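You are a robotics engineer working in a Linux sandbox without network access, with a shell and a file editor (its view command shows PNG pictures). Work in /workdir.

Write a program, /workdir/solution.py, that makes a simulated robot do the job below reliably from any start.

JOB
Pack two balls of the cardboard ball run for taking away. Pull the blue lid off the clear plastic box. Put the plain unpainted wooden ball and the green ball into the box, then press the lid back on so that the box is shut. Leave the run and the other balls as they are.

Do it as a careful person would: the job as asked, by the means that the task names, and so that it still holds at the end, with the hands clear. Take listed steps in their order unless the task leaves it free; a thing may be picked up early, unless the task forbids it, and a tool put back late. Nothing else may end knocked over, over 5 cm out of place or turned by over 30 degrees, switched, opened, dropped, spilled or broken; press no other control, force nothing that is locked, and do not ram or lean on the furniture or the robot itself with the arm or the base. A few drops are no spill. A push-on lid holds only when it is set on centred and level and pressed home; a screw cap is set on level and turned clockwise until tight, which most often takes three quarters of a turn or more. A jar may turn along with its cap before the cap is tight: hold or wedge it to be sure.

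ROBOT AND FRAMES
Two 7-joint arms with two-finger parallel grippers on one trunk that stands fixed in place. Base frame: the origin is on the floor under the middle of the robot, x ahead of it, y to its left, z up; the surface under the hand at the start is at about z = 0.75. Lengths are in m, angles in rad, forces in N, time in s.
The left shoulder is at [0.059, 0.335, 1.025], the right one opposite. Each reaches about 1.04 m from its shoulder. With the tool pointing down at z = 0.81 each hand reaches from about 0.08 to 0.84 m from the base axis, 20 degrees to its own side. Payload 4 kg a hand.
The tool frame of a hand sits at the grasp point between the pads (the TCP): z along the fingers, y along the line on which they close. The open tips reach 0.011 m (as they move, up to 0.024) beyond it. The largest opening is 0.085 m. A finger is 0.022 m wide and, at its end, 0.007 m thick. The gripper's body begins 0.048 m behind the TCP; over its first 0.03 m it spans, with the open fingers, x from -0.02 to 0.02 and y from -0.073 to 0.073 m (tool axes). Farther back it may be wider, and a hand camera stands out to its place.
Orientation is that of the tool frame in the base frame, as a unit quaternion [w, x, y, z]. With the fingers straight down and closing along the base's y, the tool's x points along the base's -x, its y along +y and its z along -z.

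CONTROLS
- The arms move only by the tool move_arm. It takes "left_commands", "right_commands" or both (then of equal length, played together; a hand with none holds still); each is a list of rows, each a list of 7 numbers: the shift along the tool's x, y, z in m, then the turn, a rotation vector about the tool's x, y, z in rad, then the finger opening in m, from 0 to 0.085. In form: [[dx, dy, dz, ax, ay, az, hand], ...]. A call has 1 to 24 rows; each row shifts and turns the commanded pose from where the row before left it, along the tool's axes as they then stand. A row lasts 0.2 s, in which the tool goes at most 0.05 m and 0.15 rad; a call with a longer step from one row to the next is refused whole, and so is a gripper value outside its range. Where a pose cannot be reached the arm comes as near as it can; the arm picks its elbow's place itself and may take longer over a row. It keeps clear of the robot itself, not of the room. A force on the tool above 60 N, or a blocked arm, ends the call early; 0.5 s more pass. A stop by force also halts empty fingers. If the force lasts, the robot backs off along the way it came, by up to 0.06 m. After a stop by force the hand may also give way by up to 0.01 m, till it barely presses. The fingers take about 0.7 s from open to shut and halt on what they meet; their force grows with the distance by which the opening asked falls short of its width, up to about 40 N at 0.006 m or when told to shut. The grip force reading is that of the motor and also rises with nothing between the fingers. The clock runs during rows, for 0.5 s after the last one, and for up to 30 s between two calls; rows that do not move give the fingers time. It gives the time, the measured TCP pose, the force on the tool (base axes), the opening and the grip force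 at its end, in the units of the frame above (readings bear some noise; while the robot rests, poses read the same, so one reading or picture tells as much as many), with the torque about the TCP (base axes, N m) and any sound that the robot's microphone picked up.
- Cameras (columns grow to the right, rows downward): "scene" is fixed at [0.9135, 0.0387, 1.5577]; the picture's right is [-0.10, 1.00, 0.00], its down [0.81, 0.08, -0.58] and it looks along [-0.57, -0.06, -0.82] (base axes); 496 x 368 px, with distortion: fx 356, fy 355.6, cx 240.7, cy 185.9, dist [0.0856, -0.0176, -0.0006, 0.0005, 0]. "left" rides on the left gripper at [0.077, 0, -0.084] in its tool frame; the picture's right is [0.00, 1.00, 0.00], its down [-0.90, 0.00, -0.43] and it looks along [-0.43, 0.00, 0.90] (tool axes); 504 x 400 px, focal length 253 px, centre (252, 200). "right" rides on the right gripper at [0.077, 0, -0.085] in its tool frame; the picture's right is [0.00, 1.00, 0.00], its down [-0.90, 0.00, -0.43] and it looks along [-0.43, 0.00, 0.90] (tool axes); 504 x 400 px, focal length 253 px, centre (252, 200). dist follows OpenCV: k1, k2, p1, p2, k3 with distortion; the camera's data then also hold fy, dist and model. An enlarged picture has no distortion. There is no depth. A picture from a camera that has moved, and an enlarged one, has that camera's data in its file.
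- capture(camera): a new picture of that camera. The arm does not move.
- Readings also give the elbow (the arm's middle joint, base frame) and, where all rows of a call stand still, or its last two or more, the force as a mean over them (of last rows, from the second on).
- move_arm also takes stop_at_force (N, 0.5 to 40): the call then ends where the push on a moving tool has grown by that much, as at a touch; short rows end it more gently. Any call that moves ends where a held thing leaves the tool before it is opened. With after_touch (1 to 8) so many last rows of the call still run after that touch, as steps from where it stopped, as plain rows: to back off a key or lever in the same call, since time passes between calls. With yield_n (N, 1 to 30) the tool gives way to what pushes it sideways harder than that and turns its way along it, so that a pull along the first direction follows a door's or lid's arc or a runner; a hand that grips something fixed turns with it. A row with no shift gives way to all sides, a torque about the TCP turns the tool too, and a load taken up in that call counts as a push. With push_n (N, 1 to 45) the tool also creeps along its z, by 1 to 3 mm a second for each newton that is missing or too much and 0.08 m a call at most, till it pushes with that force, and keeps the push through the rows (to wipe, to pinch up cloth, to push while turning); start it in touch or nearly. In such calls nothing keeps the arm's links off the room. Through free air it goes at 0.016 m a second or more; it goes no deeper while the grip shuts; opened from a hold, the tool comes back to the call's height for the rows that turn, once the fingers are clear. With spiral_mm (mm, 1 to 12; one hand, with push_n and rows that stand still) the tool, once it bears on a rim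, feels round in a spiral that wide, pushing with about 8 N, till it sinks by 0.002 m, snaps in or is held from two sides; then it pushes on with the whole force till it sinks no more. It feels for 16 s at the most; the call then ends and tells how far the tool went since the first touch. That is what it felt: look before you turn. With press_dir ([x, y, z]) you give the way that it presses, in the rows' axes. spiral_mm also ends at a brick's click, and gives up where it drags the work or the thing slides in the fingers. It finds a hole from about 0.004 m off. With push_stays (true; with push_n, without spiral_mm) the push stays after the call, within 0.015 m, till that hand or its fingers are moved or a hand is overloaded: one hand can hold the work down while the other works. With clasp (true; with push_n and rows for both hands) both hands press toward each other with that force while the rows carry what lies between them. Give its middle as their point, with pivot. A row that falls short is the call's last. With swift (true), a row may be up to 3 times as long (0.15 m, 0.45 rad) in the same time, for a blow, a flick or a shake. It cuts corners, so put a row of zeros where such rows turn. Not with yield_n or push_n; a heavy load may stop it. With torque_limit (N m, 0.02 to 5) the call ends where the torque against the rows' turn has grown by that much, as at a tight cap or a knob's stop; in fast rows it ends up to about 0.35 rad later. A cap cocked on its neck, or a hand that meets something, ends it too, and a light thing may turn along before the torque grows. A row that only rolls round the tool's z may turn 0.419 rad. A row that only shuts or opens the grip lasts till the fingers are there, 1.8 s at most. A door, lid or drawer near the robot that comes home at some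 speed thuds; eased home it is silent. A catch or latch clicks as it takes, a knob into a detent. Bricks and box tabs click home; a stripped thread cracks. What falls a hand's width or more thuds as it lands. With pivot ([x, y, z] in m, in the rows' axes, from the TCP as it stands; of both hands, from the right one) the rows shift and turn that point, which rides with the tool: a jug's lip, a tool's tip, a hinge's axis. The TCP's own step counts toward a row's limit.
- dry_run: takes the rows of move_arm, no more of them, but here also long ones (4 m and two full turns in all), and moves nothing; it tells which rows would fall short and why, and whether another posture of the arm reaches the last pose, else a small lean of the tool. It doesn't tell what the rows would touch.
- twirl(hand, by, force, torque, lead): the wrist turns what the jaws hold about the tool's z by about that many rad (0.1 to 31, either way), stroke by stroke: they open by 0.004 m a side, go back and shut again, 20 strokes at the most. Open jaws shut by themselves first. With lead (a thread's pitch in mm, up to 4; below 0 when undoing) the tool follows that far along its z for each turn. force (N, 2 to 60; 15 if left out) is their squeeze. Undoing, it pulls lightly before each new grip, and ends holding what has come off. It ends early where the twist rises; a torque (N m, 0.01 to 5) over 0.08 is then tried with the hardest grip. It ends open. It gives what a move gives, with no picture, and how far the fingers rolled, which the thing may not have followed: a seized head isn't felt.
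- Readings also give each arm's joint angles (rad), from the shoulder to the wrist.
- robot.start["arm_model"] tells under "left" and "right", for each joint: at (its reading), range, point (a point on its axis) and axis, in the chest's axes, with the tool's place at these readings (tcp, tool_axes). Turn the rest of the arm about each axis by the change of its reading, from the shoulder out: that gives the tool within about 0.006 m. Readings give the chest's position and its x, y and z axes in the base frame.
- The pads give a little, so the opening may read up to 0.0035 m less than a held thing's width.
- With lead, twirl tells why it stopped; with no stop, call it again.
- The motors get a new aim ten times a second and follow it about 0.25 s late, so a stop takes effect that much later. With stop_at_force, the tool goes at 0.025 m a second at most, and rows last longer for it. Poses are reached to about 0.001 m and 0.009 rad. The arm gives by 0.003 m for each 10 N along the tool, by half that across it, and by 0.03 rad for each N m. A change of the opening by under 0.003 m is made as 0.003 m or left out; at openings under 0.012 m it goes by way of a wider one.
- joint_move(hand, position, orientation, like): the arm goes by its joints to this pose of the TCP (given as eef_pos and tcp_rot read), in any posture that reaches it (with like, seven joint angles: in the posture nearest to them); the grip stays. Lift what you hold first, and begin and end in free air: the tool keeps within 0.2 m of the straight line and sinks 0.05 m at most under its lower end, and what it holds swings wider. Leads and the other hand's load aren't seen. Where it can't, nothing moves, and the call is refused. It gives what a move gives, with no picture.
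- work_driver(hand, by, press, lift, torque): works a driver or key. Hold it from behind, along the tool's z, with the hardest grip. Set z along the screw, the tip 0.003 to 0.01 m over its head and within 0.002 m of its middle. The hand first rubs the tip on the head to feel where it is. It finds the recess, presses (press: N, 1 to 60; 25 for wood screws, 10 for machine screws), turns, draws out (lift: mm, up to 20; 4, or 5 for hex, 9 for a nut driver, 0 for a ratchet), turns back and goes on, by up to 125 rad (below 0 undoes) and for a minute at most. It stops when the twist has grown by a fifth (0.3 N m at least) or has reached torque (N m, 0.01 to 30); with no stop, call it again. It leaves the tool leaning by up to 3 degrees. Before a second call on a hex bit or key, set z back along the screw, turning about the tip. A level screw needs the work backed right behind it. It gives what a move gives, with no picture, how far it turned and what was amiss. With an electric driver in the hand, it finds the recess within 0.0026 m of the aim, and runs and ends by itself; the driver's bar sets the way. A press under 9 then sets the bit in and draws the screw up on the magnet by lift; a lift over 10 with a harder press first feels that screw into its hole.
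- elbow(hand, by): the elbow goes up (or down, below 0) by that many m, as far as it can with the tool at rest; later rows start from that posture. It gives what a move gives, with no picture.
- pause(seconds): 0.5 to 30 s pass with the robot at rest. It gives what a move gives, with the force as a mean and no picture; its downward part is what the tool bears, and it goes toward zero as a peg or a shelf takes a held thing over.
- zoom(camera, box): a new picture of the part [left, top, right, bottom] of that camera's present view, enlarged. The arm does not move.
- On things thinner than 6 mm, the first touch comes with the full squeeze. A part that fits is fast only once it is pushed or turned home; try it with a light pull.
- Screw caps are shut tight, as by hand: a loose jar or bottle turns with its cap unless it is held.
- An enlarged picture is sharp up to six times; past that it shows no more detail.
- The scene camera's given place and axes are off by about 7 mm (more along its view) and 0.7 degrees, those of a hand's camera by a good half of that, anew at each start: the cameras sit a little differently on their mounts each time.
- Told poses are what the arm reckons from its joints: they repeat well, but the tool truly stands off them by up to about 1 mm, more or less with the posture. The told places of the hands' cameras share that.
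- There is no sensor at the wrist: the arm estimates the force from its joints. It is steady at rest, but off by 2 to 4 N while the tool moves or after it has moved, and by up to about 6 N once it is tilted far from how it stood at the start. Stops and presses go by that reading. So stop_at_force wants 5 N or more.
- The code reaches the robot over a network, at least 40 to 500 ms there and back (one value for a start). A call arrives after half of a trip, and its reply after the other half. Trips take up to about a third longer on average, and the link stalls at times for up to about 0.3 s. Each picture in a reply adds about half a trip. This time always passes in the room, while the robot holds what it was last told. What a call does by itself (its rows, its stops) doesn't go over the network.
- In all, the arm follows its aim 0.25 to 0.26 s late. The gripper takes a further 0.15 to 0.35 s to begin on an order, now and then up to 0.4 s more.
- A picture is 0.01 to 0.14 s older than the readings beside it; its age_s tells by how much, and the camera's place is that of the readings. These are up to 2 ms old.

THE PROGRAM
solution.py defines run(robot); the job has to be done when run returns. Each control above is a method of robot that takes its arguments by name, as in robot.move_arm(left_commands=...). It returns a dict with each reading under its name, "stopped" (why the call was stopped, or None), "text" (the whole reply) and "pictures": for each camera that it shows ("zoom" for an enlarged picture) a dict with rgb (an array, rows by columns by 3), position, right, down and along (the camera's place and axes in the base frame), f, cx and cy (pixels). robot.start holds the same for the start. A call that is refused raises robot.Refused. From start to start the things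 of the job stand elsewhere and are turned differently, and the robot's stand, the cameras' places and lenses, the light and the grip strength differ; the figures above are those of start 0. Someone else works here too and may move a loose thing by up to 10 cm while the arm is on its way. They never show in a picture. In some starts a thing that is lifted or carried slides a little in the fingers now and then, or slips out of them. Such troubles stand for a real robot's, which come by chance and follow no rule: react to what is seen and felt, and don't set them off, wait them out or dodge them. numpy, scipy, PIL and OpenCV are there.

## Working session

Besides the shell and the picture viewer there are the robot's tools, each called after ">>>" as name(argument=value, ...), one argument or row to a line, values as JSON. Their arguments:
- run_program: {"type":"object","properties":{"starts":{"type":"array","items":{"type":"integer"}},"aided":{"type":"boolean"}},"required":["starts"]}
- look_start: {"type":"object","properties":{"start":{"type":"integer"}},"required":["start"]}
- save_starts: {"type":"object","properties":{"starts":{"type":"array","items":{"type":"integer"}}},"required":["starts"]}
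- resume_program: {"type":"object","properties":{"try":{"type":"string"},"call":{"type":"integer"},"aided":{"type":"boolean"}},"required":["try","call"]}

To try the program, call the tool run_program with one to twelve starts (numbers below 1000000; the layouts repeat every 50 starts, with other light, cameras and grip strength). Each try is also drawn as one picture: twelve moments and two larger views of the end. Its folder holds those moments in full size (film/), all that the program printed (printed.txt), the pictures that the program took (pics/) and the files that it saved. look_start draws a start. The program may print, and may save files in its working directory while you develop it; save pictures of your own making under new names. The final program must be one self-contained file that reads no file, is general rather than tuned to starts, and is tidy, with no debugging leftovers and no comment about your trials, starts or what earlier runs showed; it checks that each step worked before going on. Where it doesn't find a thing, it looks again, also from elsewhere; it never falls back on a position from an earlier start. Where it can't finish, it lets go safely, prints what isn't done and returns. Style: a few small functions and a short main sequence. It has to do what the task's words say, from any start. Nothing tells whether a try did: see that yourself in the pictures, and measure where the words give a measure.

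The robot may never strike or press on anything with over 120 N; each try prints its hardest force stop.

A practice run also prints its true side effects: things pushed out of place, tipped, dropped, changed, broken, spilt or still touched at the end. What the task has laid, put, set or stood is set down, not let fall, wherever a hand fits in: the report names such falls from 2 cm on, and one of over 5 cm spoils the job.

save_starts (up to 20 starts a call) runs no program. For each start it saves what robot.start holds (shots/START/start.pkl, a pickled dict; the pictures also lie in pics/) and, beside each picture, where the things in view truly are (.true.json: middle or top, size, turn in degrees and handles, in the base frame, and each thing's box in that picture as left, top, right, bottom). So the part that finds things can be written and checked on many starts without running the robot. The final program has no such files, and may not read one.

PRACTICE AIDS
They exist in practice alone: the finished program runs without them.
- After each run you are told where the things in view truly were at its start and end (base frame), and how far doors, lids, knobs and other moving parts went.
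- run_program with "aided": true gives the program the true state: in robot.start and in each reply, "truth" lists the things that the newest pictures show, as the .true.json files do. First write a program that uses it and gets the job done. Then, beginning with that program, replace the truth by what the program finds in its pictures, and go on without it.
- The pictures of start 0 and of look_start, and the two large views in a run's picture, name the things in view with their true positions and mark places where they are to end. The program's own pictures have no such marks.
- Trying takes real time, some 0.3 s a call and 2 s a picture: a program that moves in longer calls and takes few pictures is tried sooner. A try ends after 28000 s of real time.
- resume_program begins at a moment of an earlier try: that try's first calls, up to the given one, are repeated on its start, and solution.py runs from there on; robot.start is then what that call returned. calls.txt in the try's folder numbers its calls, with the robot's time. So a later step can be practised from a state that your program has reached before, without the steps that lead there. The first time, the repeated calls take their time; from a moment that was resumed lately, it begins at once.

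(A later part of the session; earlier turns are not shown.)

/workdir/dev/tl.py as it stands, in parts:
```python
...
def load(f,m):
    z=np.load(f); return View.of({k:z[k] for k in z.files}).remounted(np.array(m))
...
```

>>> run_program(
  starts=[22,23,24,25,26,27,28,29,50,52],
)

```text
start 22: the program ran to its end; ended at 231 s after 135 calls; force stops 0; side effects: none; picture: runs/035_start22/film.png
truly, at the start (base frame, m): stock box middle [0.5, -0.05, 0.78], turned -90.0 degrees; wooden ball middle [0.774, 0.057, 0.778], turned -90.0 degrees; green ball middle [0.512, 0.105, 0.759], turned 155.0 degrees; lid middle [0.5, -0.05, 0.809], turned -90.0 degrees; space key middle [0.675, 0.354, 0.854], slid to -0.0 (shut 0.0, open 0.002); alt key middle [0.639, 0.406, 0.854], slid to -0.0 (shut 0.0, open 0.002); fn key middle [0.627, 0.423, 0.854], slid to -0.0 (shut 0.0, open 0.002); left arrow key middle [0.711, 0.303, 0.854], slid to -0.0 (shut 0.0, open 0.002); ctrl key middle [0.615, 0.44, 0.854], slid to -0.0 (shut 0.0, open 0.002); up arrow key middle [0.723, 0.286, 0.854], slid to -0.0 (shut 0.0, open 0.002); V key middle [0.683, 0.383, 0.854], slid to -0.0 (shut 0.0, open 0.002); C key middle [0.673, 0.396, 0.854], slid to -0.0 (shut 0.0, open 0.002); B key middle [0.692, 0.369, 0.854], slid to -0.0 (shut 0.0, open 0.002); X key middle [0.663, 0.41, 0.854], slid to -0.0 (shut 0.0, open 0.002); N key middle [0.702, 0.356, 0.854], slid to -0.0 (shut 0.0, open 0.002); down arrow key middle [0.735, 0.269, 0.854], slid to -0.0 (shut 0.0, open 0.002)
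truly, at the end (base frame, m): stock box middle [0.5, -0.05, 0.78], turned -90.0 degrees; wooden ball middle [0.504, -0.022, 0.763], turned -100.0 degrees; green ball middle [0.502, -0.062, 0.763], turned 172.0 degrees; lid middle [0.5, -0.05, 0.809], turned -90.0 degrees; craft stick middle [0.545, -0.45, 0.751], turned -78.0 degrees; cardboard ball run middle [0.858, -0.17, 0.855], turned -90.0 degrees; ball dish middle [0.595, -0.55, 0.768], turned -90.0 degrees; right arrow key middle [0.746, 0.252, 0.854], slid to -0.0 (shut 0.0, open 0.002); down arrow key middle [0.735, 0.269, 0.854], slid to -0.0 (shut 0.0, open 0.002); up arrow key middle [0.723, 0.286, 0.854], slid to -0.0 (shut 0.0, open 0.002); left arrow key middle [0.711, 0.303, 0.854], slid to -0.0 (shut 0.0, open 0.002); carrying handle middle [0.677, 0.292, 0.793], turned to 0.0 degrees (shut 0.0, open 90.0); right shift key middle [0.758, 0.275, 0.854], slid to -0.0 (shut 0.0, open 0.002)
truly, parts that move: space key slides from 0 (shut) to 2 (open) mm: -0 at the start, -0 to -0 on the way, -0 at the end; alt key slides from 0 (shut) to 2 (open) mm: -0 at the start, -0 to -0 on the way, -0 at the end; fn key slides from 0 (shut) to 2 (open) mm: -0 at the start, -0 to -0 on the way, -0 at the end; left arrow key slides from 0 (shut) to 2 (open) mm: -0 at the start, -0 to -0 on the way, -0 at the end; ctrl key slides from 0 (shut) to 2 (open) mm: -0 at the start, -0 to -0 on the way, -0 at the end; up arrow key slides from 0 (shut) to 2 (open) mm: -0 at the start, -0 to -0 on the way, -0 at the end; V key slides from 0 (shut) to 2 (open) mm: -0 at the start, -0 to -0 on the way, -0 at the end; C key slides from 0 (shut) to 2 (open) mm: -0 at the start, -0 to -0 on the way, -0 at the end
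Both balls are in the box and it is shut.

start 23: the program ran to its end; ended at 273 s after 147 calls; force stops 0; side effects: none; picture: runs/035_start23/film.png
truly, at the start (base frame, m): stock box middle [0.45, -0.05, 0.78], turned -90.0 degrees; wooden ball middle [0.724, 0.058, 0.778], turned -90.0 degrees; green ball middle [0.468, 0.327, 0.759], turned 119.0 degrees; lid middle [0.45, -0.05, 0.809], turned -90.0 degrees; space key middle [0.625, 0.355, 0.854], slid to -0.0 (shut 0.0, open 0.002); alt key middle [0.589, 0.406, 0.854], slid to -0.0 (shut 0.0, open 0.002); left arrow key middle [0.661, 0.303, 0.854], slid to -0.0 (shut 0.0, open 0.002); fn key middle [0.577, 0.423, 0.854], slid to -0.0 (shut 0.0, open 0.002); up arrow key middle [0.673, 0.286, 0.854], slid to -0.0 (shut 0.0, open 0.002); ctrl key middle [0.565, 0.44, 0.854], slid to -0.0 (shut 0.0, open 0.002); down arrow key middle [0.684, 0.269, 0.854], slid to -0.0 (shut 0.0, open 0.002); B key middle [0.642, 0.369, 0.854], slid to -0.0 (shut 0.0, open 0.002); V key middle [0.632, 0.383, 0.854], slid to -0.0 (shut 0.0, open 0.002); N key middle [0.652, 0.356, 0.854], slid to -0.0 (shut 0.0, open 0.002); C key middle [0.623, 0.397, 0.854], slid to -0.0 (shut 0.0, open 0.002); M key middle [0.661, 0.342, 0.854], slid to -0.0 (shut 0.0, open 0.002)
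truly, at the end (base frame, m): stock box middle [0.451, -0.049, 0.78], turned -90.0 degrees; wooden ball middle [0.451, -0.022, 0.763], turned -86.0 degrees; green ball middle [0.451, -0.061, 0.763], turned 111.0 degrees; lid middle [0.451, -0.049, 0.809], turned -90.0 degrees; craft stick middle [0.495, -0.45, 0.751], turned -78.0 degrees; cardboard ball run middle [0.808, -0.169, 0.855], turned -90.0 degrees; right arrow key middle [0.696, 0.252, 0.854], slid to -0.0 (shut 0.0, open 0.002); down arrow key middle [0.684, 0.269, 0.854], slid to -0.0 (shut 0.0, open 0.002); up arrow key middle [0.673, 0.286, 0.854], slid to -0.0 (shut 0.0, open 0.002); left arrow key middle [0.661, 0.303, 0.854], slid to -0.0 (shut 0.0, open 0.002); carrying handle middle [0.627, 0.292, 0.793], turned to 0.0 degrees (shut 0.0, open 90.0); right shift key middle [0.708, 0.275, 0.854], slid to -0.0 (shut 0.0, open 0.002); slash key middle [0.69, 0.301, 0.854], slid to -0.0 (shut 0.0, open 0.002)
truly, parts that move: space key slides from 0 (shut) to 2 (open) mm: -0 at the start, -0 to -0 on the way, -0 at the end; alt key slides from 0 (shut) to 2 (open) mm: -0 at the start, -0 to -0 on the way, -0 at the end; left arrow key slides from 0 (shut) to 2 (open) mm: -0 at the start, -0 to -0 on the way, -0 at the end; fn key slides from 0 (shut) to 2 (open) mm: -0 at the start, -0 to -0 on the way, -0 at the end; up arrow key slides from 0 (shut) to 2 (open) mm: -0 at the start, -0 to -0 on the way, -0 at the end; ctrl key slides from 0 (shut) to 2 (open) mm: -0 at the start, -0 to -0 on the way, -0 at the end; down arrow key slides from 0 (shut) to 2 (open) mm: -0 at the start, -0 to -0 on the way, -0 at the end; B key slides from 0 (shut) to 2 (open) mm: -0 at the start, -0 to -0 on the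 way, -0 at the end
Both balls are in the box and it is shut.

start 24: the program ran to its end; ended at 235 s after 140 calls; force stops 0; side effects: none; picture: runs/035_start24/film.png
truly, at the start (base frame, m): stock box middle [0.45, -0.05, 0.78], turned -90.0 degrees; wooden ball middle [0.724, 0.057, 0.778], turned -90.0 degrees; green ball middle [0.606, -0.008, 0.759], turned 83.0 degrees; down arrow key middle [0.685, 0.269, 0.854], slid to -0.0 (shut 0.0, open 0.002); up arrow key middle [0.673, 0.286, 0.854], slid to -0.0 (shut 0.0, open 0.002); right arrow key middle [0.696, 0.252, 0.854], slid to -0.0 (shut 0.0, open 0.002); left arrow key middle [0.661, 0.303, 0.854], slid to -0.0 (shut 0.0, open 0.002); right shift key middle [0.708, 0.275, 0.854], slid to -0.0 (shut 0.0, open 0.002); slash key middle [0.69, 0.301, 0.854], slid to -0.0 (shut 0.0, open 0.002); space key middle [0.625, 0.354, 0.854], slid to -0.0 (shut 0.0, open 0.002); full stop key middle [0.68, 0.315, 0.854], slid to -0.0 (shut 0.0, open 0.002); comma key middle [0.671, 0.328, 0.854], slid to -0.0 (shut 0.0, open 0.002); lid middle [0.45, -0.05, 0.809], turned -90.0 degrees; M key middle [0.661, 0.342, 0.854], slid to -0.0 (shut 0.0, open 0.002); carrying handle middle [0.627, 0.292, 0.793], turned to 0.0 degrees (shut 0.0, open 90.0); N key middle [0.652, 0.356, 0.854], slid to -0.0 (shut 0.0, open 0.002)
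truly, at the end (base frame, m): stock box middle [0.45, -0.05, 0.78], turned -90.0 degrees; wooden ball middle [0.454, -0.023, 0.763], turned -90.0 degrees; green ball middle [0.451, -0.062, 0.763], turned 105.0 degrees; lid middle [0.45, -0.05, 0.809], turned -90.0 degrees; craft stick middle [0.495, -0.45, 0.751], turned -78.0 degrees; cardboard ball run middle [0.808, -0.17, 0.855], turned -90.0 degrees; blue ball middle [0.558, -0.545, 0.769], turned 90.0 degrees; ball dish middle [0.545, -0.55, 0.768], turned -90.0 degrees; yellow ball middle [0.532, -0.556, 0.769], turned -90.0 degrees; right arrow key middle [0.696, 0.252, 0.854], slid to -0.0 (shut 0.0, open 0.002); down arrow key middle [0.685, 0.269, 0.854], slid to -0.0 (shut 0.0, open 0.002); red ball middle [0.55, -0.563, 0.769], turned 90.0 degrees; up arrow key middle [0.673, 0.286, 0.854], slid to -0.0 (shut 0.0, open 0.002); left arrow key middle [0.661, 0.303, 0.854], slid to -0.0 (shut 0.0, open 0.002); carrying handle middle [0.627, 0.292, 0.793], turned to 0.0 degrees (shut 0.0, open 90.0); right shift key middle [0.708, 0.275, 0.854], slid to -0.0 (shut 0.0, open 0.002)
truly, parts that move: down arrow key slides from 0 (shut) to 2 (open) mm: -0 at the start, -0 to -0 on the way, -0 at the end; up arrow key slides from 0 (shut) to 2 (open) mm: -0 at the start, -0 to -0 on the way, -0 at the end; right arrow key slides from 0 (shut) to 2 (open) mm: -0 at the start, -0 to -0 on the way, -0 at the end; left arrow key slides from 0 (shut) to 2 (open) mm: -0 at the start, -0 to -0 on the way, -0 at the end; right shift key slides from 0 (shut) to 2 (open) mm: -0 at the start, -0 to -0 on the way, -0 at the end; slash key slides from 0 (shut) to 2 (open) mm: -0 at the start, -0 to -0 on the way, -0 at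 the end; space key slides from 0 (shut) to 2 (open) mm: -0 at the start, -0 to -0 on the way, -0 at the end; full stop key slides from 0 (shut) to 2 (open) mm: -0 at the start, -0 to -0 on the way, -0 at the end
Both balls are in the box and it is shut.

start 25: the program ran to its end; ended at 213 s after 136 calls; force stops 0; side effects: none; picture: runs/035_start25/film.png
truly, at the start (base frame, m): stock box middle [0.45, -0.1, 0.78], turned -90.0 degrees; wooden ball middle [0.724, 0.007, 0.778], turned -90.0 degrees; green ball middle [0.603, 0.019, 0.759], turned -10.0 degrees; lid middle [0.45, -0.1, 0.809], turned -90.0 degrees; space key middle [0.625, 0.304, 0.854], slid to -0.0 (shut 0.0, open 0.002); left arrow key middle [0.661, 0.253, 0.854], slid to -0.0 (shut 0.0, open 0.002); up arrow key middle [0.673, 0.236, 0.854], slid to -0.0 (shut 0.0, open 0.002); down arrow key middle [0.685, 0.219, 0.854], slid to -0.0 (shut 0.0, open 0.002); alt key middle [0.589, 0.356, 0.854], slid to -0.0 (shut 0.0, open 0.002); right arrow key middle [0.696, 0.202, 0.854], slid to -0.0 (shut 0.0, open 0.002); M key middle [0.661, 0.292, 0.854], slid to -0.0 (shut 0.0, open 0.002); N key middle [0.652, 0.306, 0.854], slid to -0.0 (shut 0.0, open 0.002); fn key middle [0.577, 0.373, 0.854], slid to -0.0 (shut 0.0, open 0.002); comma key middle [0.671, 0.278, 0.854], slid to -0.0 (shut 0.0, open 0.002); B key middle [0.642, 0.319, 0.854], slid to -0.0 (shut 0.0, open 0.002); full stop key middle [0.68, 0.265, 0.854], slid to -0.0 (shut 0.0, open 0.002)
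truly, at the end (base frame, m): stock box middle [0.449, -0.1, 0.78], turned -90.0 degrees; wooden ball middle [0.45, -0.072, 0.763], turned -85.0 degrees; green ball middle [0.448, -0.113, 0.763], turned 10.0 degrees; lid middle [0.449, -0.1, 0.809], turned -90.0 degrees; craft stick middle [0.495, -0.5, 0.751], turned -78.0 degrees; cardboard ball run middle [0.808, -0.22, 0.855], turned -90.0 degrees; blue ball middle [0.558, -0.595, 0.769], turned 90.0 degrees; ball dish middle [0.545, -0.6, 0.768], turned -90.0 degrees; yellow ball middle [0.532, -0.606, 0.769], turned -90.0 degrees; right arrow key middle [0.696, 0.202, 0.854], slid to -0.0 (shut 0.0, open 0.002); down arrow key middle [0.685, 0.219, 0.854], slid to -0.0 (shut 0.0, open 0.002); red ball middle [0.55, -0.613, 0.769], turned 90.0 degrees; up arrow key middle [0.673, 0.236, 0.854], slid to -0.0 (shut 0.0, open 0.002); left arrow key middle [0.661, 0.253, 0.854], slid to -0.0 (shut 0.0, open 0.002); carrying handle middle [0.627, 0.242, 0.793], turned to 0.0 degrees (shut 0.0, open 90.0); right shift key middle [0.708, 0.225, 0.854], slid to -0.0 (shut 0.0, open 0.002)
truly, parts that move: space key slides from 0 (shut) to 2 (open) mm: -0 at the start, -0 to -0 on the way, -0 at the end; left arrow key slides from 0 (shut) to 2 (open) mm: -0 at the start, -0 to -0 on the way, -0 at the end; up arrow key slides from 0 (shut) to 2 (open) mm: -0 at the start, -0 to -0 on the way, -0 at the end; down arrow key slides from 0 (shut) to 2 (open) mm: -0 at the start, -0 to -0 on the way, -0 at the end; alt key slides from 0 (shut) to 2 (open) mm: -0 at the start, -0 to -0 on the way, -0 at the end; right arrow key slides from 0 (shut) to 2 (open) mm: -0 at the start, -0 to -0 on the way, -0 at the end; M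 key slides from 0 (shut) to 2 (open) mm: -0 at the start, -0 to -0 on the way, -0 at the end; N key slides from 0 (shut) to 2 (open) mm: -0 at the start, -0 to -0 on the way, -0 at the end
Both balls are in the box and it is shut.

start 26: the program ran to its end; ended at 258 s after 192 calls; force stops 0; side effects: none; picture: runs/035_start26/film.png
truly, at the start (base frame, m): stock box middle [0.45, -0.15, 0.78], turned -90.0 degrees; wooden ball middle [0.724, -0.043, 0.778], turned -90.0 degrees; green ball middle [0.545, -0.056, 0.759], turned 139.0 degrees; lid middle [0.45, -0.15, 0.809], turned -90.0 degrees; left arrow key middle [0.661, 0.203, 0.854], slid to -0.0 (shut 0.0, open 0.002); up arrow key middle [0.673, 0.186, 0.854], slid to -0.0 (shut 0.0, open 0.002); carrying handle middle [0.627, 0.192, 0.793], turned to 0.0 degrees (shut 0.0, open 90.0); down arrow key middle [0.684, 0.169, 0.854], slid to -0.0 (shut 0.0, open 0.002); alt key middle [0.589, 0.306, 0.854], slid to -0.0 (shut 0.0, open 0.002); right arrow key middle [0.696, 0.152, 0.854], slid to -0.0 (shut 0.0, open 0.002); fn key middle [0.577, 0.323, 0.854], slid to -0.0 (shut 0.0, open 0.002); comma key middle [0.671, 0.228, 0.854], slid to -0.0 (shut 0.0, open 0.002); full stop key middle [0.68, 0.215, 0.854], slid to -0.0 (shut 0.0, open 0.002); slash key middle [0.69, 0.201, 0.854], slid to -0.0 (shut 0.0, open 0.002); ctrl key middle [0.565, 0.34, 0.854], slid to -0.0 (shut 0.0, open 0.002); right shift key middle [0.708, 0.175, 0.854], slid to -0.0 (shut 0.0, open 0.002)
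truly, at the end (base frame, m): stock box middle [0.45, -0.15, 0.78], turned -90.0 degrees; wooden ball middle [0.724, -0.043, 0.778], turned -90.0 degrees; green ball middle [0.548, -0.051, 0.759], turned 139.0 degrees; lid middle [0.53, -0.132, 0.788], turned -84.0 degrees; carrying handle middle [0.627, 0.192, 0.793], turned to 0.0 degrees (shut 0.0, open 90.0); craft stick middle [0.495, -0.55, 0.751], turned -78.0 degrees; cardboard ball run middle [0.807, -0.269, 0.855], turned -90.0 degrees; black banana plug middle [0.843, 0.158, 0.864], turned -55.0 degrees; breadboard middle [0.878, 0.058, 0.762], turned -123.0 degrees; red banana plug middle [0.862, 0.171, 0.864], turned -55.0 degrees; blue ball middle [0.558, -0.645, 0.769], turned 90.0 degrees; green signal wire middle [0.887, 0.145, 0.838]; ball dish middle [0.545, -0.65, 0.768], turned -90.0 degrees; yellow ball middle [0.532, -0.656, 0.769], turned -90.0 degrees; red ball middle [0.55, -0.663, 0.769], turned 90.0 degrees; left shift key middle [0.588, 0.346, 0.854], slid to -0.0 (shut 0.0, open 0.002)
truly, parts that move: left arrow key slides from 0 (shut) to 2 (open) mm: -0 at the start, -0 to -0 on the way, -0 at the end; up arrow key slides from 0 (shut) to 2 (open) mm: -0 at the start, -0 to -0 on the way, -0 at the end; carrying handle turns from 0 (shut) to 90 (open) degrees: 0 at the start, 0 to 0 on the way, 0 at the end; down arrow key slides from 0 (shut) to 2 (open) mm: -0 at the start, -0 to -0 on the way, -0 at the end; alt key slides from 0 (shut) to 2 (open) mm: -0 at the start, -0 to -0 on the way, -0 at the end; right arrow key slides from 0 (shut) to 2 (open) mm: -0 at the start, -0 to -0 on the way, -0 at the end; fn key slides from 0 (shut) to 2 (open) mm: -0 at the start, -0 to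 -0 on the way, -0 at the end; comma key slides from 0 (shut) to 2 (open) mm: -0 at the start, -0 to -0 on the way, -0 at the end
Try 1: the left hand lost what it held.
Try 2: the left hand did not get hold of the lid's rim.
Try 3: the left hand did not get to [ 0.519 -0.136  0.9  ].
Try 4: the left hand did not get to [ 0.545 -0.053  0.9  ].
Try 5: the left hand did not get to [ 0.546 -0.052  0.9  ].
Try 6: the left hand did not get to [ 0.546 -0.052  0.9  ].
Try 7: the left hand did not get to [ 0.547 -0.052  0.9  ].
Try 8: the left hand did not get to [ 0.547 -0.052  0.9  ].
Stopped: a step failed 8 times. Not done: pull the lid off, put the wooden ball in, put the green ball in, press the lid on.

start 27: the program ran to its end; ended at 261 s after 143 calls; force stops 0; side effects: none; picture: runs/035_start27/film.png
truly, at the start (base frame, m): stock box middle [0.45, -0.15, 0.78], turned -90.0 degrees; wooden ball middle [0.724, -0.043, 0.778], turned -90.0 degrees; green ball middle [0.541, -0.058, 0.759], turned -31.0 degrees; down arrow key middle [0.684, 0.169, 0.854], slid to -0.0 (shut 0.0, open 0.002); right arrow key middle [0.696, 0.152, 0.854], slid to -0.0 (shut 0.0, open 0.002); up arrow key middle [0.673, 0.186, 0.854], slid to -0.0 (shut 0.0, open 0.002); left arrow key middle [0.661, 0.203, 0.854], slid to -0.0 (shut 0.0, open 0.002); right shift key middle [0.708, 0.175, 0.854], slid to -0.0 (shut 0.0, open 0.002); slash key middle [0.69, 0.201, 0.854], slid to -0.0 (shut 0.0, open 0.002); full stop key middle [0.68, 0.215, 0.854], slid to -0.0 (shut 0.0, open 0.002); space key middle [0.625, 0.254, 0.854], slid to -0.0 (shut 0.0, open 0.002); comma key middle [0.671, 0.228, 0.854], slid to -0.0 (shut 0.0, open 0.002); M key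 middle [0.661, 0.242, 0.854], slid to -0.0 (shut 0.0, open 0.002); N key middle [0.652, 0.256, 0.854], slid to -0.0 (shut 0.0, open 0.002); enter key middle [0.729, 0.185, 0.854], slid to -0.0 (shut 0.0, open 0.002); apostrophe key middle [0.713, 0.207, 0.854], slid to -0.0 (shut 0.0, open 0.002)
truly, at the end (base frame, m): stock box middle [0.45, -0.15, 0.78], turned -90.0 degrees; wooden ball middle [0.451, -0.122, 0.763], turned -89.0 degrees; green ball middle [0.449, -0.161, 0.763], turned -2.0 degrees; lid middle [0.45, -0.15, 0.809], turned -90.0 degrees; craft stick middle [0.495, -0.55, 0.751], turned -78.0 degrees; cardboard ball run middle [0.807, -0.27, 0.855], turned -90.0 degrees; ball dish middle [0.545, -0.65, 0.768], turned -90.0 degrees; right arrow key middle [0.696, 0.152, 0.854], slid to -0.0 (shut 0.0, open 0.002); down arrow key middle [0.684, 0.169, 0.854], slid to -0.0 (shut 0.0, open 0.002); up arrow key middle [0.673, 0.186, 0.854], slid to -0.0 (shut 0.0, open 0.002); left arrow key middle [0.661, 0.203, 0.854], slid to -0.0 (shut 0.0, open 0.002); carrying handle middle [0.627, 0.192, 0.793], turned to 0.0 degrees (shut 0.0, open 90.0); right shift key middle [0.708, 0.175, 0.854], slid to -0.0 (shut 0.0, open 0.002)
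truly, parts that move: down arrow key slides from 0 (shut) to 2 (open) mm: -0 at the start, -0 to -0 on the way, -0 at the end; right arrow key slides from 0 (shut) to 2 (open) mm: -0 at the start, -0 to -0 on the way, -0 at the end; up arrow key slides from 0 (shut) to 2 (open) mm: -0 at the start, -0 to -0 on the way, -0 at the end; left arrow key slides from 0 (shut) to 2 (open) mm: -0 at the start, -0 to -0 on the way, -0 at the end; right shift key slides from 0 (shut) to 2 (open) mm: -0 at the start, -0 to -0 on the way, -0 at the end; slash key slides from 0 (shut) to 2 (open) mm: -0 at the start, -0 to -0 on the way, -0 at the end; full stop key slides from 0 (shut) to 2 (open) mm: -0 at the start, -0 to -0 on the way, -0 at the end; space key slides from 0 (shut) to 2 (open) mm: -0 at the start, -0 to -0 on the way, -0 at the end
Both balls are in the box and it is shut.

start 28: the program ran to its end; ended at 240 s after 138 calls; force stops 0; side effects: none; picture: runs/035_start28/film.png
truly, at the start (base frame, m): stock box middle [0.5, -0.1, 0.78], turned -90.0 degrees; wooden ball middle [0.774, 0.007, 0.778], turned -90.0 degrees; green ball middle [0.68, 0.015, 0.759], turned -116.0 degrees; lid middle [0.5, -0.1, 0.809], turned -90.0 degrees; space key middle [0.675, 0.304, 0.854], slid to -0.0 (shut 0.0, open 0.002); alt key middle [0.639, 0.356, 0.854], slid to -0.0 (shut 0.0, open 0.002); fn key middle [0.627, 0.373, 0.854], slid to -0.0 (shut 0.0, open 0.002); left arrow key middle [0.711, 0.253, 0.854], slid to -0.0 (shut 0.0, open 0.002); ctrl key middle [0.615, 0.39, 0.854], slid to -0.0 (shut 0.0, open 0.002); up arrow key middle [0.723, 0.236, 0.854], slid to -0.0 (shut 0.0, open 0.002); V key middle [0.683, 0.333,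 0.854], slid to -0.0 (shut 0.0, open 0.002); B key middle [0.692, 0.319, 0.854], slid to -0.0 (shut 0.0, open 0.002); C key middle [0.673, 0.346, 0.854], slid to -0.0 (shut 0.0, open 0.002); down arrow key middle [0.735, 0.219, 0.854], slid to -0.0 (shut 0.0, open 0.002); N key middle [0.702, 0.306, 0.854], slid to -0.0 (shut 0.0, open 0.002); X key middle [0.663, 0.36, 0.854], slid to -0.0 (shut 0.0, open 0.002)
truly, at the end (base frame, m): stock box middle [0.501, -0.099, 0.78], turned -90.0 degrees; wooden ball middle [0.505, -0.071, 0.763], turned -100.0 degrees; green ball middle [0.505, -0.111, 0.763], turned -98.0 degrees; lid middle [0.501, -0.099, 0.809], turned -90.0 degrees; craft stick middle [0.545, -0.5, 0.751], turned -78.0 degrees; cardboard ball run middle [0.858, -0.22, 0.855], turned -90.0 degrees; blue ball middle [0.608, -0.595, 0.769], turned 90.0 degrees; right arrow key middle [0.746, 0.202, 0.854], slid to -0.0 (shut 0.0, open 0.002); ball dish middle [0.595, -0.6, 0.768], turned -90.0 degrees; yellow ball middle [0.582, -0.606, 0.769], turned -90.0 degrees; down arrow key middle [0.735, 0.219, 0.854], slid to -0.0 (shut 0.0, open 0.002); red ball middle [0.6, -0.613, 0.769], turned 90.0 degrees; up arrow key middle [0.723, 0.236, 0.854], slid to -0.0 (shut 0.0, open 0.002); left arrow key middle [0.711, 0.253, 0.854], slid to -0.0 (shut 0.0, open 0.002); carrying handle middle [0.677, 0.242, 0.793], turned to 0.0 degrees (shut 0.0, open 90.0); right shift key middle [0.758, 0.225, 0.854], slid to -0.0 (shut 0.0, open 0.002)
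truly, parts that move: space key slides from 0 (shut) to 2 (open) mm: -0 at the start, -0 to -0 on the way, -0 at the end; alt key slides from 0 (shut) to 2 (open) mm: -0 at the start, -0 to -0 on the way, -0 at the end; fn key slides from 0 (shut) to 2 (open) mm: -0 at the start, -0 to -0 on the way, -0 at the end; left arrow key slides from 0 (shut) to 2 (open) mm: -0 at the start, -0 to -0 on the way, -0 at the end; ctrl key slides from 0 (shut) to 2 (open) mm: -0 at the start, -0 to -0 on the way, -0 at the end; up arrow key slides from 0 (shut) to 2 (open) mm: -0 at the start, -0 to -0 on the way, -0 at the end; V key slides from 0 (shut) to 2 (open) mm: -0 at the start, -0 to -0 on the way, -0 at the end; B key slides from 0 (shut) to 2 (open) mm: -0 at the start, -0 to -0 on the way, -0 at the end
Both balls are in the box and it is shut.

start 29: the program ran to its end; ended at 421 s after 230 calls; force stops 0; side effects: none; picture: runs/035_start29/film.png
truly, at the start (base frame, m): stock box middle [0.45, -0.05, 0.78], turned -90.0 degrees; wooden ball middle [0.724, 0.057, 0.778], turned -90.0 degrees; green ball middle [0.531, -0.048, 0.759], turned -58.0 degrees; lid middle [0.45, -0.05, 0.809], turned -90.0 degrees; up arrow key middle [0.673, 0.286, 0.854], slid to -0.0 (shut 0.0, open 0.002); left arrow key middle [0.661, 0.303, 0.854], slid to -0.0 (shut 0.0, open 0.002); down arrow key middle [0.685, 0.269, 0.854], slid to -0.0 (shut 0.0, open 0.002); right arrow key middle [0.696, 0.252, 0.854], slid to -0.0 (shut 0.0, open 0.002); space key middle [0.625, 0.354, 0.854], slid to -0.0 (shut 0.0, open 0.002); carrying handle middle [0.627, 0.292, 0.793], turned to 0.0 degrees (shut 0.0, open 90.0); slash key middle [0.69, 0.301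, 0.854], slid to -0.0 (shut 0.0, open 0.002); full stop key middle [0.68, 0.315, 0.854], slid to -0.0 (shut 0.0, open 0.002); comma key middle [0.671, 0.328, 0.854], slid to -0.0 (shut 0.0, open 0.002); right shift key middle [0.708, 0.275, 0.854], slid to -0.0 (shut 0.0, open 0.002); M key middle [0.661, 0.342, 0.854], slid to -0.0 (shut 0.0, open 0.002); N key middle [0.652, 0.356, 0.854], slid to -0.0 (shut 0.0, open 0.002)
truly, at the end (base frame, m): stock box middle [0.451, -0.049, 0.78], turned -90.0 degrees; wooden ball middle [0.451, -0.022, 0.763], turned -78.0 degrees; green ball middle [0.451, -0.062, 0.763], turned -43.0 degrees; lid middle [0.451, -0.049, 0.809], turned -90.0 degrees; craft stick middle [0.495, -0.45, 0.751], turned -78.0 degrees; cardboard ball run middle [0.808, -0.17, 0.855], turned -90.0 degrees; blue ball middle [0.558, -0.545, 0.769], turned 90.0 degrees; ball dish middle [0.545, -0.55, 0.768], turned -90.0 degrees; yellow ball middle [0.532, -0.556, 0.769], turned -90.0 degrees; right arrow key middle [0.696, 0.252, 0.854], slid to -0.0 (shut 0.0, open 0.002); down arrow key middle [0.685, 0.269, 0.854], slid to -0.0 (shut 0.0, open 0.002); red ball middle [0.55, -0.563, 0.769], turned 90.0 degrees; up arrow key middle [0.673, 0.286, 0.854], slid to -0.0 (shut 0.0, open 0.002); left arrow key middle [0.661, 0.303, 0.854], slid to -0.0 (shut 0.0, open 0.002); carrying handle middle [0.627, 0.292, 0.793], turned to 0.0 degrees (shut 0.0, open 90.0); right shift key middle [0.708, 0.275, 0.854], slid to -0.0 (shut 0.0, open 0.002)
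truly, parts that move: up arrow key slides from 0 (shut) to 2 (open) mm: -0 at the start, -0 to -0 on the way, -0 at the end; left arrow key slides from 0 (shut) to 2 (open) mm: -0 at the start, -0 to -0 on the way, -0 at the end; down arrow key slides from 0 (shut) to 2 (open) mm: -0 at the start, -0 to -0 on the way, -0 at the end; right arrow key slides from 0 (shut) to 2 (open) mm: -0 at the start, -0 to -0 on the way, -0 at the end; space key slides from 0 (shut) to 2 (open) mm: -0 at the start, -0 to -0 on the way, -0 at the end; carrying handle turns from 0 (shut) to 90 (open) degrees: 0 at the start, 0 to 0 on the way, 0 at the end; slash key slides from 0 (shut) to 2 (open) mm: -0 at the start, -0 to -0 on the way, -0 at the end; full stop key slides from 0 (shut) to 2 (open) mm: -0 at the start, -0 to -0 on the way, -0 at the end
Try 1: the left hand lost what it held.
Try 2: the left hand lost what it held.
Try 1: the left hand lost what it held.
Try 2: the left hand lost what it held.
Try 3: the lid has not gone home.
Both balls are in the box and it is shut.

start 50: the program ran to its end; ended at 218 s after 136 calls; force stops 0; side effects: none; picture: runs/035_start50/film.png
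truly, at the start (base frame, m): stock box middle [0.45, -0.1, 0.78], turned -90.0 degrees; wooden ball middle [0.724, 0.008, 0.778], turned -90.0 degrees; green ball middle [0.465, 0.065, 0.759], turned -75.0 degrees; lid middle [0.45, -0.1, 0.809], turned -90.0 degrees; left arrow key middle [0.661, 0.253, 0.854], slid to -0.0 (shut 0.0, open 0.002); up arrow key middle [0.673, 0.236, 0.854], slid to -0.0 (shut 0.0, open 0.002); down arrow key middle [0.684, 0.219, 0.854], slid to -0.0 (shut 0.0, open 0.002); space key middle [0.625, 0.305, 0.854], slid to -0.0 (shut 0.0, open 0.002); right arrow key middle [0.696, 0.202, 0.854], slid to -0.0 (shut 0.0, open 0.002); carrying handle middle [0.627, 0.242, 0.793], turned to 0.0 degrees (shut 0.0, open 90.0); comma key middle [0.671, 0.278, 0.854], slid to -0.0 (shut 0.0, open 0.002); full stop key middle [0.68, 0.265, 0.854], slid to -0.0 (shut 0.0, open 0.002); M key middle [0.661, 0.292, 0.854], slid to -0.0 (shut 0.0, open 0.002); slash key middle [0.69, 0.251, 0.854], slid to -0.0 (shut 0.0, open 0.002); alt key middle [0.589, 0.356, 0.854], slid to -0.0 (shut 0.0, open 0.002); N key middle [0.652, 0.306, 0.854], slid to -0.0 (shut 0.0, open 0.002)
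truly, at the end (base frame, m): stock box middle [0.45, -0.099, 0.78], turned -90.0 degrees; wooden ball middle [0.452, -0.07, 0.763], turned -87.0 degrees; green ball middle [0.451, -0.11, 0.763], turned -51.0 degrees; lid middle [0.45, -0.099, 0.809], turned -90.0 degrees; craft stick middle [0.495, -0.5, 0.751], turned -78.0 degrees; cardboard ball run middle [0.807, -0.22, 0.855], turned -90.0 degrees; right arrow key middle [0.696, 0.202, 0.854], slid to -0.0 (shut 0.0, open 0.002); ball dish middle [0.545, -0.6, 0.768], turned -90.0 degrees; down arrow key middle [0.684, 0.219, 0.854], slid to -0.0 (shut 0.0, open 0.002); up arrow key middle [0.673, 0.236, 0.854], slid to -0.0 (shut 0.0, open 0.002); left arrow key middle [0.661, 0.253, 0.854], slid to -0.0 (shut 0.0, open 0.002); carrying handle middle [0.627, 0.242, 0.793], turned to 0.0 degrees (shut 0.0, open 90.0); right shift key middle [0.708, 0.225, 0.854], slid to -0.0 (shut 0.0, open 0.002)
truly, parts that move: left arrow key slides from 0 (shut) to 2 (open) mm: -0 at the start, -0 to -0 on the way, -0 at the end; up arrow key slides from 0 (shut) to 2 (open) mm: -0 at the start, -0 to -0 on the way, -0 at the end; down arrow key slides from 0 (shut) to 2 (open) mm: -0 at the start, -0 to -0 on the way, -0 at the end; space key slides from 0 (shut) to 2 (open) mm: -0 at the start, -0 to -0 on the way, -0 at the end; right arrow key slides from 0 (shut) to 2 (open) mm: -0 at the start, -0 to -0 on the way, -0 at the end; carrying handle turns from 0 (shut) to 90 (open) degrees: 0 at the start, 0 to 0 on the way, 0 at the end; comma key slides from 0 (shut) to 2 (open) mm: -0 at the start, -0 to -0 on the way, -0 at the end; full stop key slides from 0 (shut) to 2 (open) mm: -0 at the start, -0 to -0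 on the way, -0 at the end
Both balls are in the box and it is shut.

start 52: the program ran to its end; ended at 226 s after 144 calls; force stops 0; side effects: none; picture: runs/035_start52/film.png
truly, at the start (base frame, m): stock box middle [0.45, -0.1, 0.78], turned -90.0 degrees; wooden ball middle [0.724, 0.007, 0.778], turned -90.0 degrees; green ball middle [0.48, 0.244, 0.759], turned 170.0 degrees; lid middle [0.45, -0.1, 0.809], turned -90.0 degrees; space key middle [0.625, 0.304, 0.854], slid to -0.0 (shut 0.0, open 0.002); left arrow key middle [0.661, 0.253, 0.854], slid to -0.0 (shut 0.0, open 0.002); up arrow key middle [0.673, 0.236, 0.854], slid to -0.0 (shut 0.0, open 0.002); alt key middle [0.589, 0.356, 0.854], slid to -0.0 (shut 0.0, open 0.002); down arrow key middle [0.685, 0.219, 0.854], slid to -0.0 (shut 0.0, open 0.002); fn key middle [0.577, 0.373, 0.854], slid to -0.0 (shut 0.0, open 0.002); right arrow key middle [0.696, 0.202, 0.854], slid to -0.0 (shut 0.0, open 0.002); M key middle [0.661, 0.292, 0.854], slid to -0.0 (shut 0.0, open 0.002); comma key middle [0.671, 0.278, 0.854], slid to -0.0 (shut 0.0, open 0.002); full stop key middle [0.68, 0.265, 0.854], slid to -0.0 (shut 0.0, open 0.002); ctrl key middle [0.565, 0.39, 0.854], slid to -0.0 (shut 0.0, open 0.002); slash key middle [0.69, 0.251, 0.854], slid to -0.0 (shut 0.0, open 0.002)
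truly, at the end (base frame, m): stock box middle [0.45, -0.1, 0.78], turned -90.0 degrees; wooden ball middle [0.454, -0.072, 0.763], turned -86.0 degrees; green ball middle [0.454, -0.112, 0.763], turned 172.0 degrees; lid middle [0.45, -0.1, 0.809], turned -90.0 degrees; craft stick middle [0.495, -0.5, 0.751], turned -78.0 degrees; cardboard ball run middle [0.807, -0.22, 0.855], turned -90.0 degrees; blue ball middle [0.558, -0.595, 0.769], turned 90.0 degrees; ball dish middle [0.545, -0.6, 0.768], turned -90.0 degrees; yellow ball middle [0.532, -0.606, 0.769], turned -90.0 degrees; red ball middle [0.55, -0.613, 0.769], turned 90.0 degrees; carrying handle middle [0.627, 0.242, 0.793], turned to 0.0 degrees (shut 0.0, open 90.0); right shift key middle [0.708, 0.225, 0.854], slid to -0.0 (shut 0.0, open 0.002)
truly, parts that move: space key slides from 0 (shut) to 2 (open) mm: -0 at the start, -0 to -0 on the way, -0 at the end; left arrow key slides from 0 (shut) to 2 (open) mm: -0 at the start, -0 to -0 on the way, -0 at the end; up arrow key slides from 0 (shut) to 2 (open) mm: -0 at the start, -0 to -0 on the way, -0 at the end; alt key slides from 0 (shut) to 2 (open) mm: -0 at the start, -0 to -0 on the way, -0 at the end; down arrow key slides from 0 (shut) to 2 (open) mm: -0 at the start, -0 to -0 on the way, -0 at the end; fn key slides from 0 (shut) to 2 (open) mm: -0 at the start, -0 to -0 on the way, -0 at the end; right arrow key slides from 0 (shut) to 2 (open) mm: -0 at the start, -0 to -0 on the way, -0 at the end; M key slides from 0 (shut) to 2 (open) mm: -0 at the start, -0 to -0 on the way, -0 at the end
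Both balls are in the box and it is shut.
```

```bash
cd /workdir; awk '/choose_lid_place DONE/{f=1} f' runs/035_start26/trace.txt | grep -v PIC | cut -c1-250 | head -48; echo; grep -B1 -E "^Try" runs/035_start29/trace.txt | cut -c1-150
```

```text
    choose_lid_place DONE [ 0.3259 -0.1095  0.7765  0.      0.      1.5691]
  #28 t=47.6 l [0.4761, -0.1291, 0.9477] F=[0, 2, -2] w=0.0850   
    fit_lid [ 0.4499 -0.1497  0.8175 -0.0114  0.0283  1.5611] 0.88
    fit_lid [ 0.4499 -0.1497  0.8175 -0.0116  0.0283  1.5611] 0.88
    fit_lid [ 0.45   -0.1508  0.818   0.      0.      1.567 ] 0.87
  #31 t=52.7 l [0.4077, -0.1477, 0.9001] F=[1, 2, 0] w=0.0277   
  #32 t=55.7 l [0.4075, -0.1461, 0.8495] F=[0, 3, 0] w=0.0277 {'stop_at_force': 10}  
  #33 t=56.6 l [0.4076, -0.1474, 0.851] F=[0, 2, -1] w=0.0277   
  #34 t=57.5 l [0.4069, -0.1467, 0.8494] F=[0, 2, -1] w=0.0277   
  #35 t=58.4 l [0.4066, -0.1474, 0.8499] F=[0, 3, 0] w=0.0277   
  #36 t=60.1 l [0.4075, -0.1477, 0.8372] F=[0, 3, 4] w=0.0277 {'stop_at_force': 6}  
  #37 t=61.4 l [0.4078, -0.1472, 0.8379] F=[1, 3, 4] w=0.0121   
  #38 t=63.7 l [0.4073, -0.1466, 0.8725] F=[0, 2, -2] w=0.0121   ['heard: pop']
  #39 t=64.8 l [0.4079, -0.1324, 0.8731] F=[0, 0, -1] w=0.0000 {'stop_at_force': 10} row 4 (left hand): the held thing left the tool; the commanded pose is now the  
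Try 1: the left hand lost what it held.
  #40 t=66.1 l [0.4079, -0.1324, 0.8733] F=[1, 0, -1] w=0.0281   
  #41 t=67.8 l [0.408, -0.1324, 0.943] F=[2, 3, -1] w=0.0281   
  #43 t=72.5 l [0.4756, -0.1296, 0.9471] F=[1, 2, -3] w=0.0281   
    fit_lid [ 0.4708 -0.1407  0.8289  0.2495  0.1193  1.6223] 0.98
  #46 t=77.5 l [0.4377, -0.1383, 0.8999] F=[2, 1, -3] w=0.0281   
  #47 t=79.4 l [0.4363, -0.1373, 0.8695] F=[1, 2, -2] w=0.0281 {'stop_at_force': 10}  
  #48 t=80.3 l [0.4371, -0.1379, 0.8711] F=[-1, 2, -2] w=0.0281   
  #49 t=81.2 l [0.4369, -0.138, 0.8694] F=[0, 2, -2] w=0.0281   
  #50 t=82.9 l [0.4332, -0.1393, 0.8564] F=[1, 2, -2] w=0.0281 {'stop_at_force': 6}  
  #51 t=84.2 l [0.4334, -0.1394, 0.8566] F=[-1, 0, -1] w=0.0000   
Try 2: the left hand did not get hold of the lid's rim.
  #52 t=85.7 l [0.4338, -0.1398, 0.8581] F=[-1, 1, 1] w=0.0281   
  #53 t=87.3 l [0.4507, -0.1304, 0.9245] F=[0, 3, -2] w=0.0281   
  #55 t=92.2 l [0.4763, -0.1297, 0.9463] F=[0, 1, -1] w=0.0281   
  #58 t=95.8 l [0.6302, -0.0497, 1.0098] F=[1, 2, 0] w=0.0850   
  #61 t=99.2 l [0.4813, 0.0006, 1.0111] F=[4, 3, 1] w=0.0850   
  #64 t=102.4 l [0.3496, -0.0491, 1.0097] F=[1, 1, -3] w=0.0850   
  #67 t=106.3 l [0.3699, 0.2001, 1.0105] F=[0, 2, -2] w=0.0850   
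  #70 t=110.3 l [0.6319, 0.1805, 1.0098] F=[1, 2, -2] w=0.0850   
  #73 t=114.5 l [0.6905, -0.1002, 1.0096] F=[3, 2, 2] w=0.0850   
  #76 t=118.1 l [0.551, -0.2487, 1.0101] F=[3, 4, 0] w=0.0850   
    fit_lid [ 0.5311 -0.1369  0.7825  0.6993 -0.0226  1.7046] 0.47
  #79 t=121.7 l [0.5482, -0.1137, 0.9117] F=[0, 0, 0] w=0.0850   
    fit_lid [ 0.529  -0.1358  0.7957  0.7413 -0.0129  1.7001] 0.76
  #82 t=125.4 l [0.5414, -0.118, 0.9088] F=[0, 2, -1] w=0.0285   
  #83 t=126.3 l [0.5414, -0.1179, 0.9087] F=[-1, 2, 0] w=0.0285   
  #84 t=127.2 l [0.5409, -0.1183, 0.9092] F=[0, 3, -2] w=0.0285   
  #85 t=128.2 l [0.5394, -0.1176, 0.9091] F=[-2, 3, -1] w=0.0285   
Try 3: the left hand did not get to [ 0.519 -0.136  0.9  ].
  #87 t=131.4 l [0.476, -0.1293, 0.9474] F=[1, 4, -1] w=0.0285   
  #90 t=135.1 l [0.6309, -0.0506, 1.0089] F=[0, 4, -1] w=0.0850   
  #93 t=138.5 l [0.4811, -0.0001, 1.0097] F=[-2, 2, -1] w=0.0850   
  #96 t=141.8 l [0.3512, -0.0501, 1.0103] F=[-1, 2, 0] w=0.0850   

  #36 t=70.5 l [0.4079, 0.0743, 0.8748] F=[-1, -2, 0] w=0.0000 {'stop_at_force': 10} row 24 (left hand): the held thing left the tool; the commanded p
Try 1: the left hand lost what it held.
--
  #52 t=98.8 l [0.5181, 0.1337, 0.8225] F=[-2, -1, -1] w=0.0000  row 6 (left hand): the held thing left the tool; the commanded pose is now the  
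Try 2: the left hand lost what it held.
--
  #145 t=264.4 l [0.4508, 0.164, 0.8763] F=[-1, 1, 0] w=0.0000 {'stop_at_force': 10} row 12 (left hand): the held thing left the tool; the commanded p
Try 1: the left hand lost what it held.
--
  #166 t=297.8 l [0.4508, 0.2187, 0.8758] F=[-1, -1, 0] w=0.0000 {'stop_at_force': 10} row 1 (left hand): the held thing left the tool; the commanded 
Try 2: the left hand lost what it held.
--
    misalignment 0.0004 [-0.1604 -0.1969  1.1483  0.245   0.399  -5.0011]
Try 3: the lid has not gone home.
```

View /workdir/runs/035_start26/film.png

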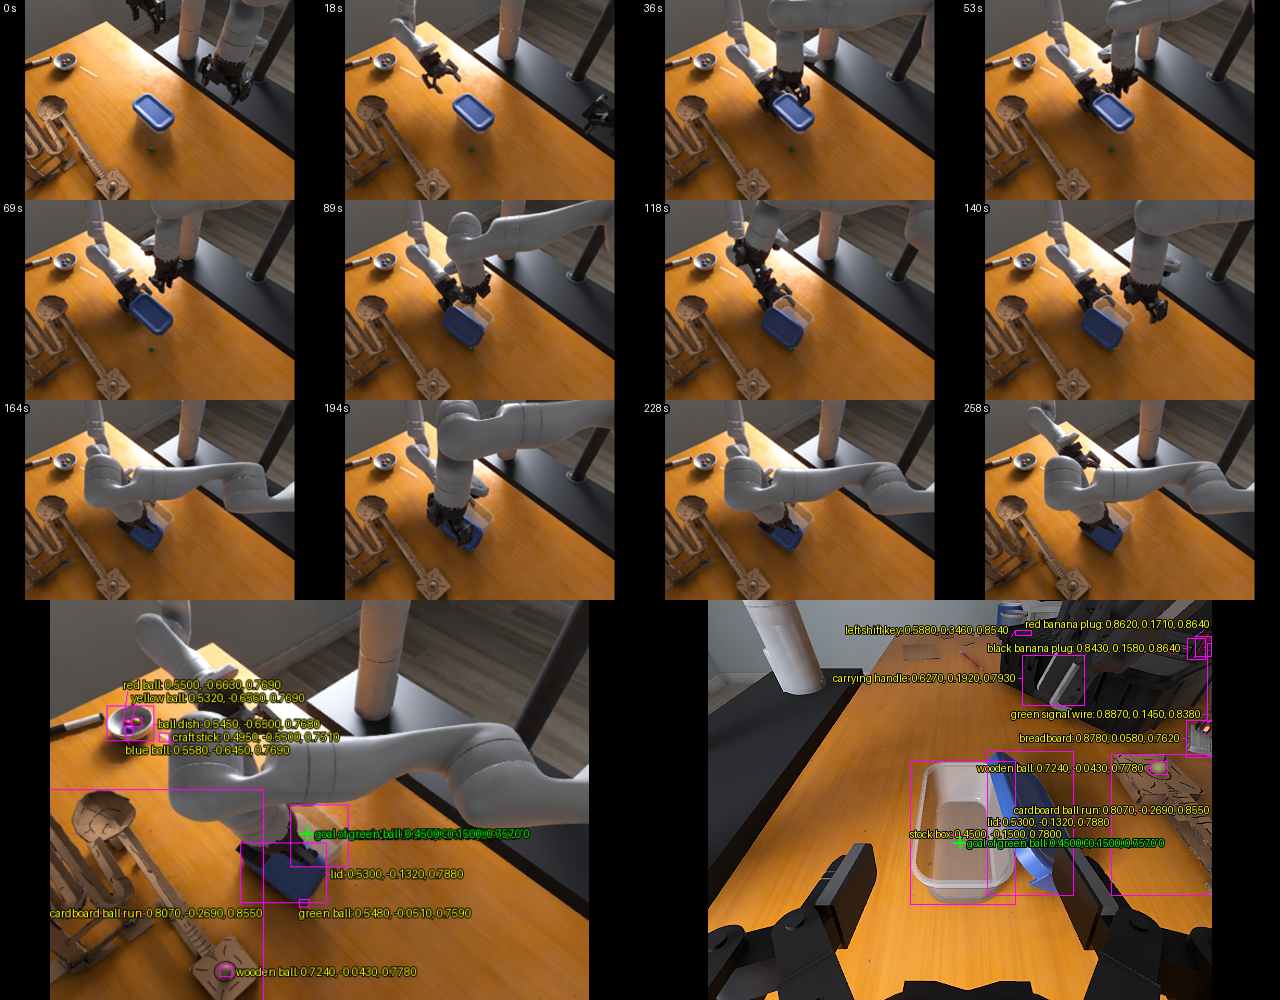

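```bash
cd /workdir; cd runs/035_start26/data; python3 - <<'EOF'
import numpy as np,cv2,glob
fs=[f for f in sorted(glob.glob('*left_left.npz')) if 44<=int(f[:3])<=82][:10]
ims=[cv2.putText(cv2.resize(np.load(f)['rgb'][...,::-1].copy(),None,fx=.6,fy=.6),f[:3],(5,20),0,.6,(0,255,0),2) for f in fs]
while len(ims)<10: ims.append(ims[-1]*0)
cv2.imwrite('/workdir/view/a.png',np.vstack([np.hstack(ims[:5]),np.hstack(ims[5:])]))
EOF
```

```text
(no output)
```

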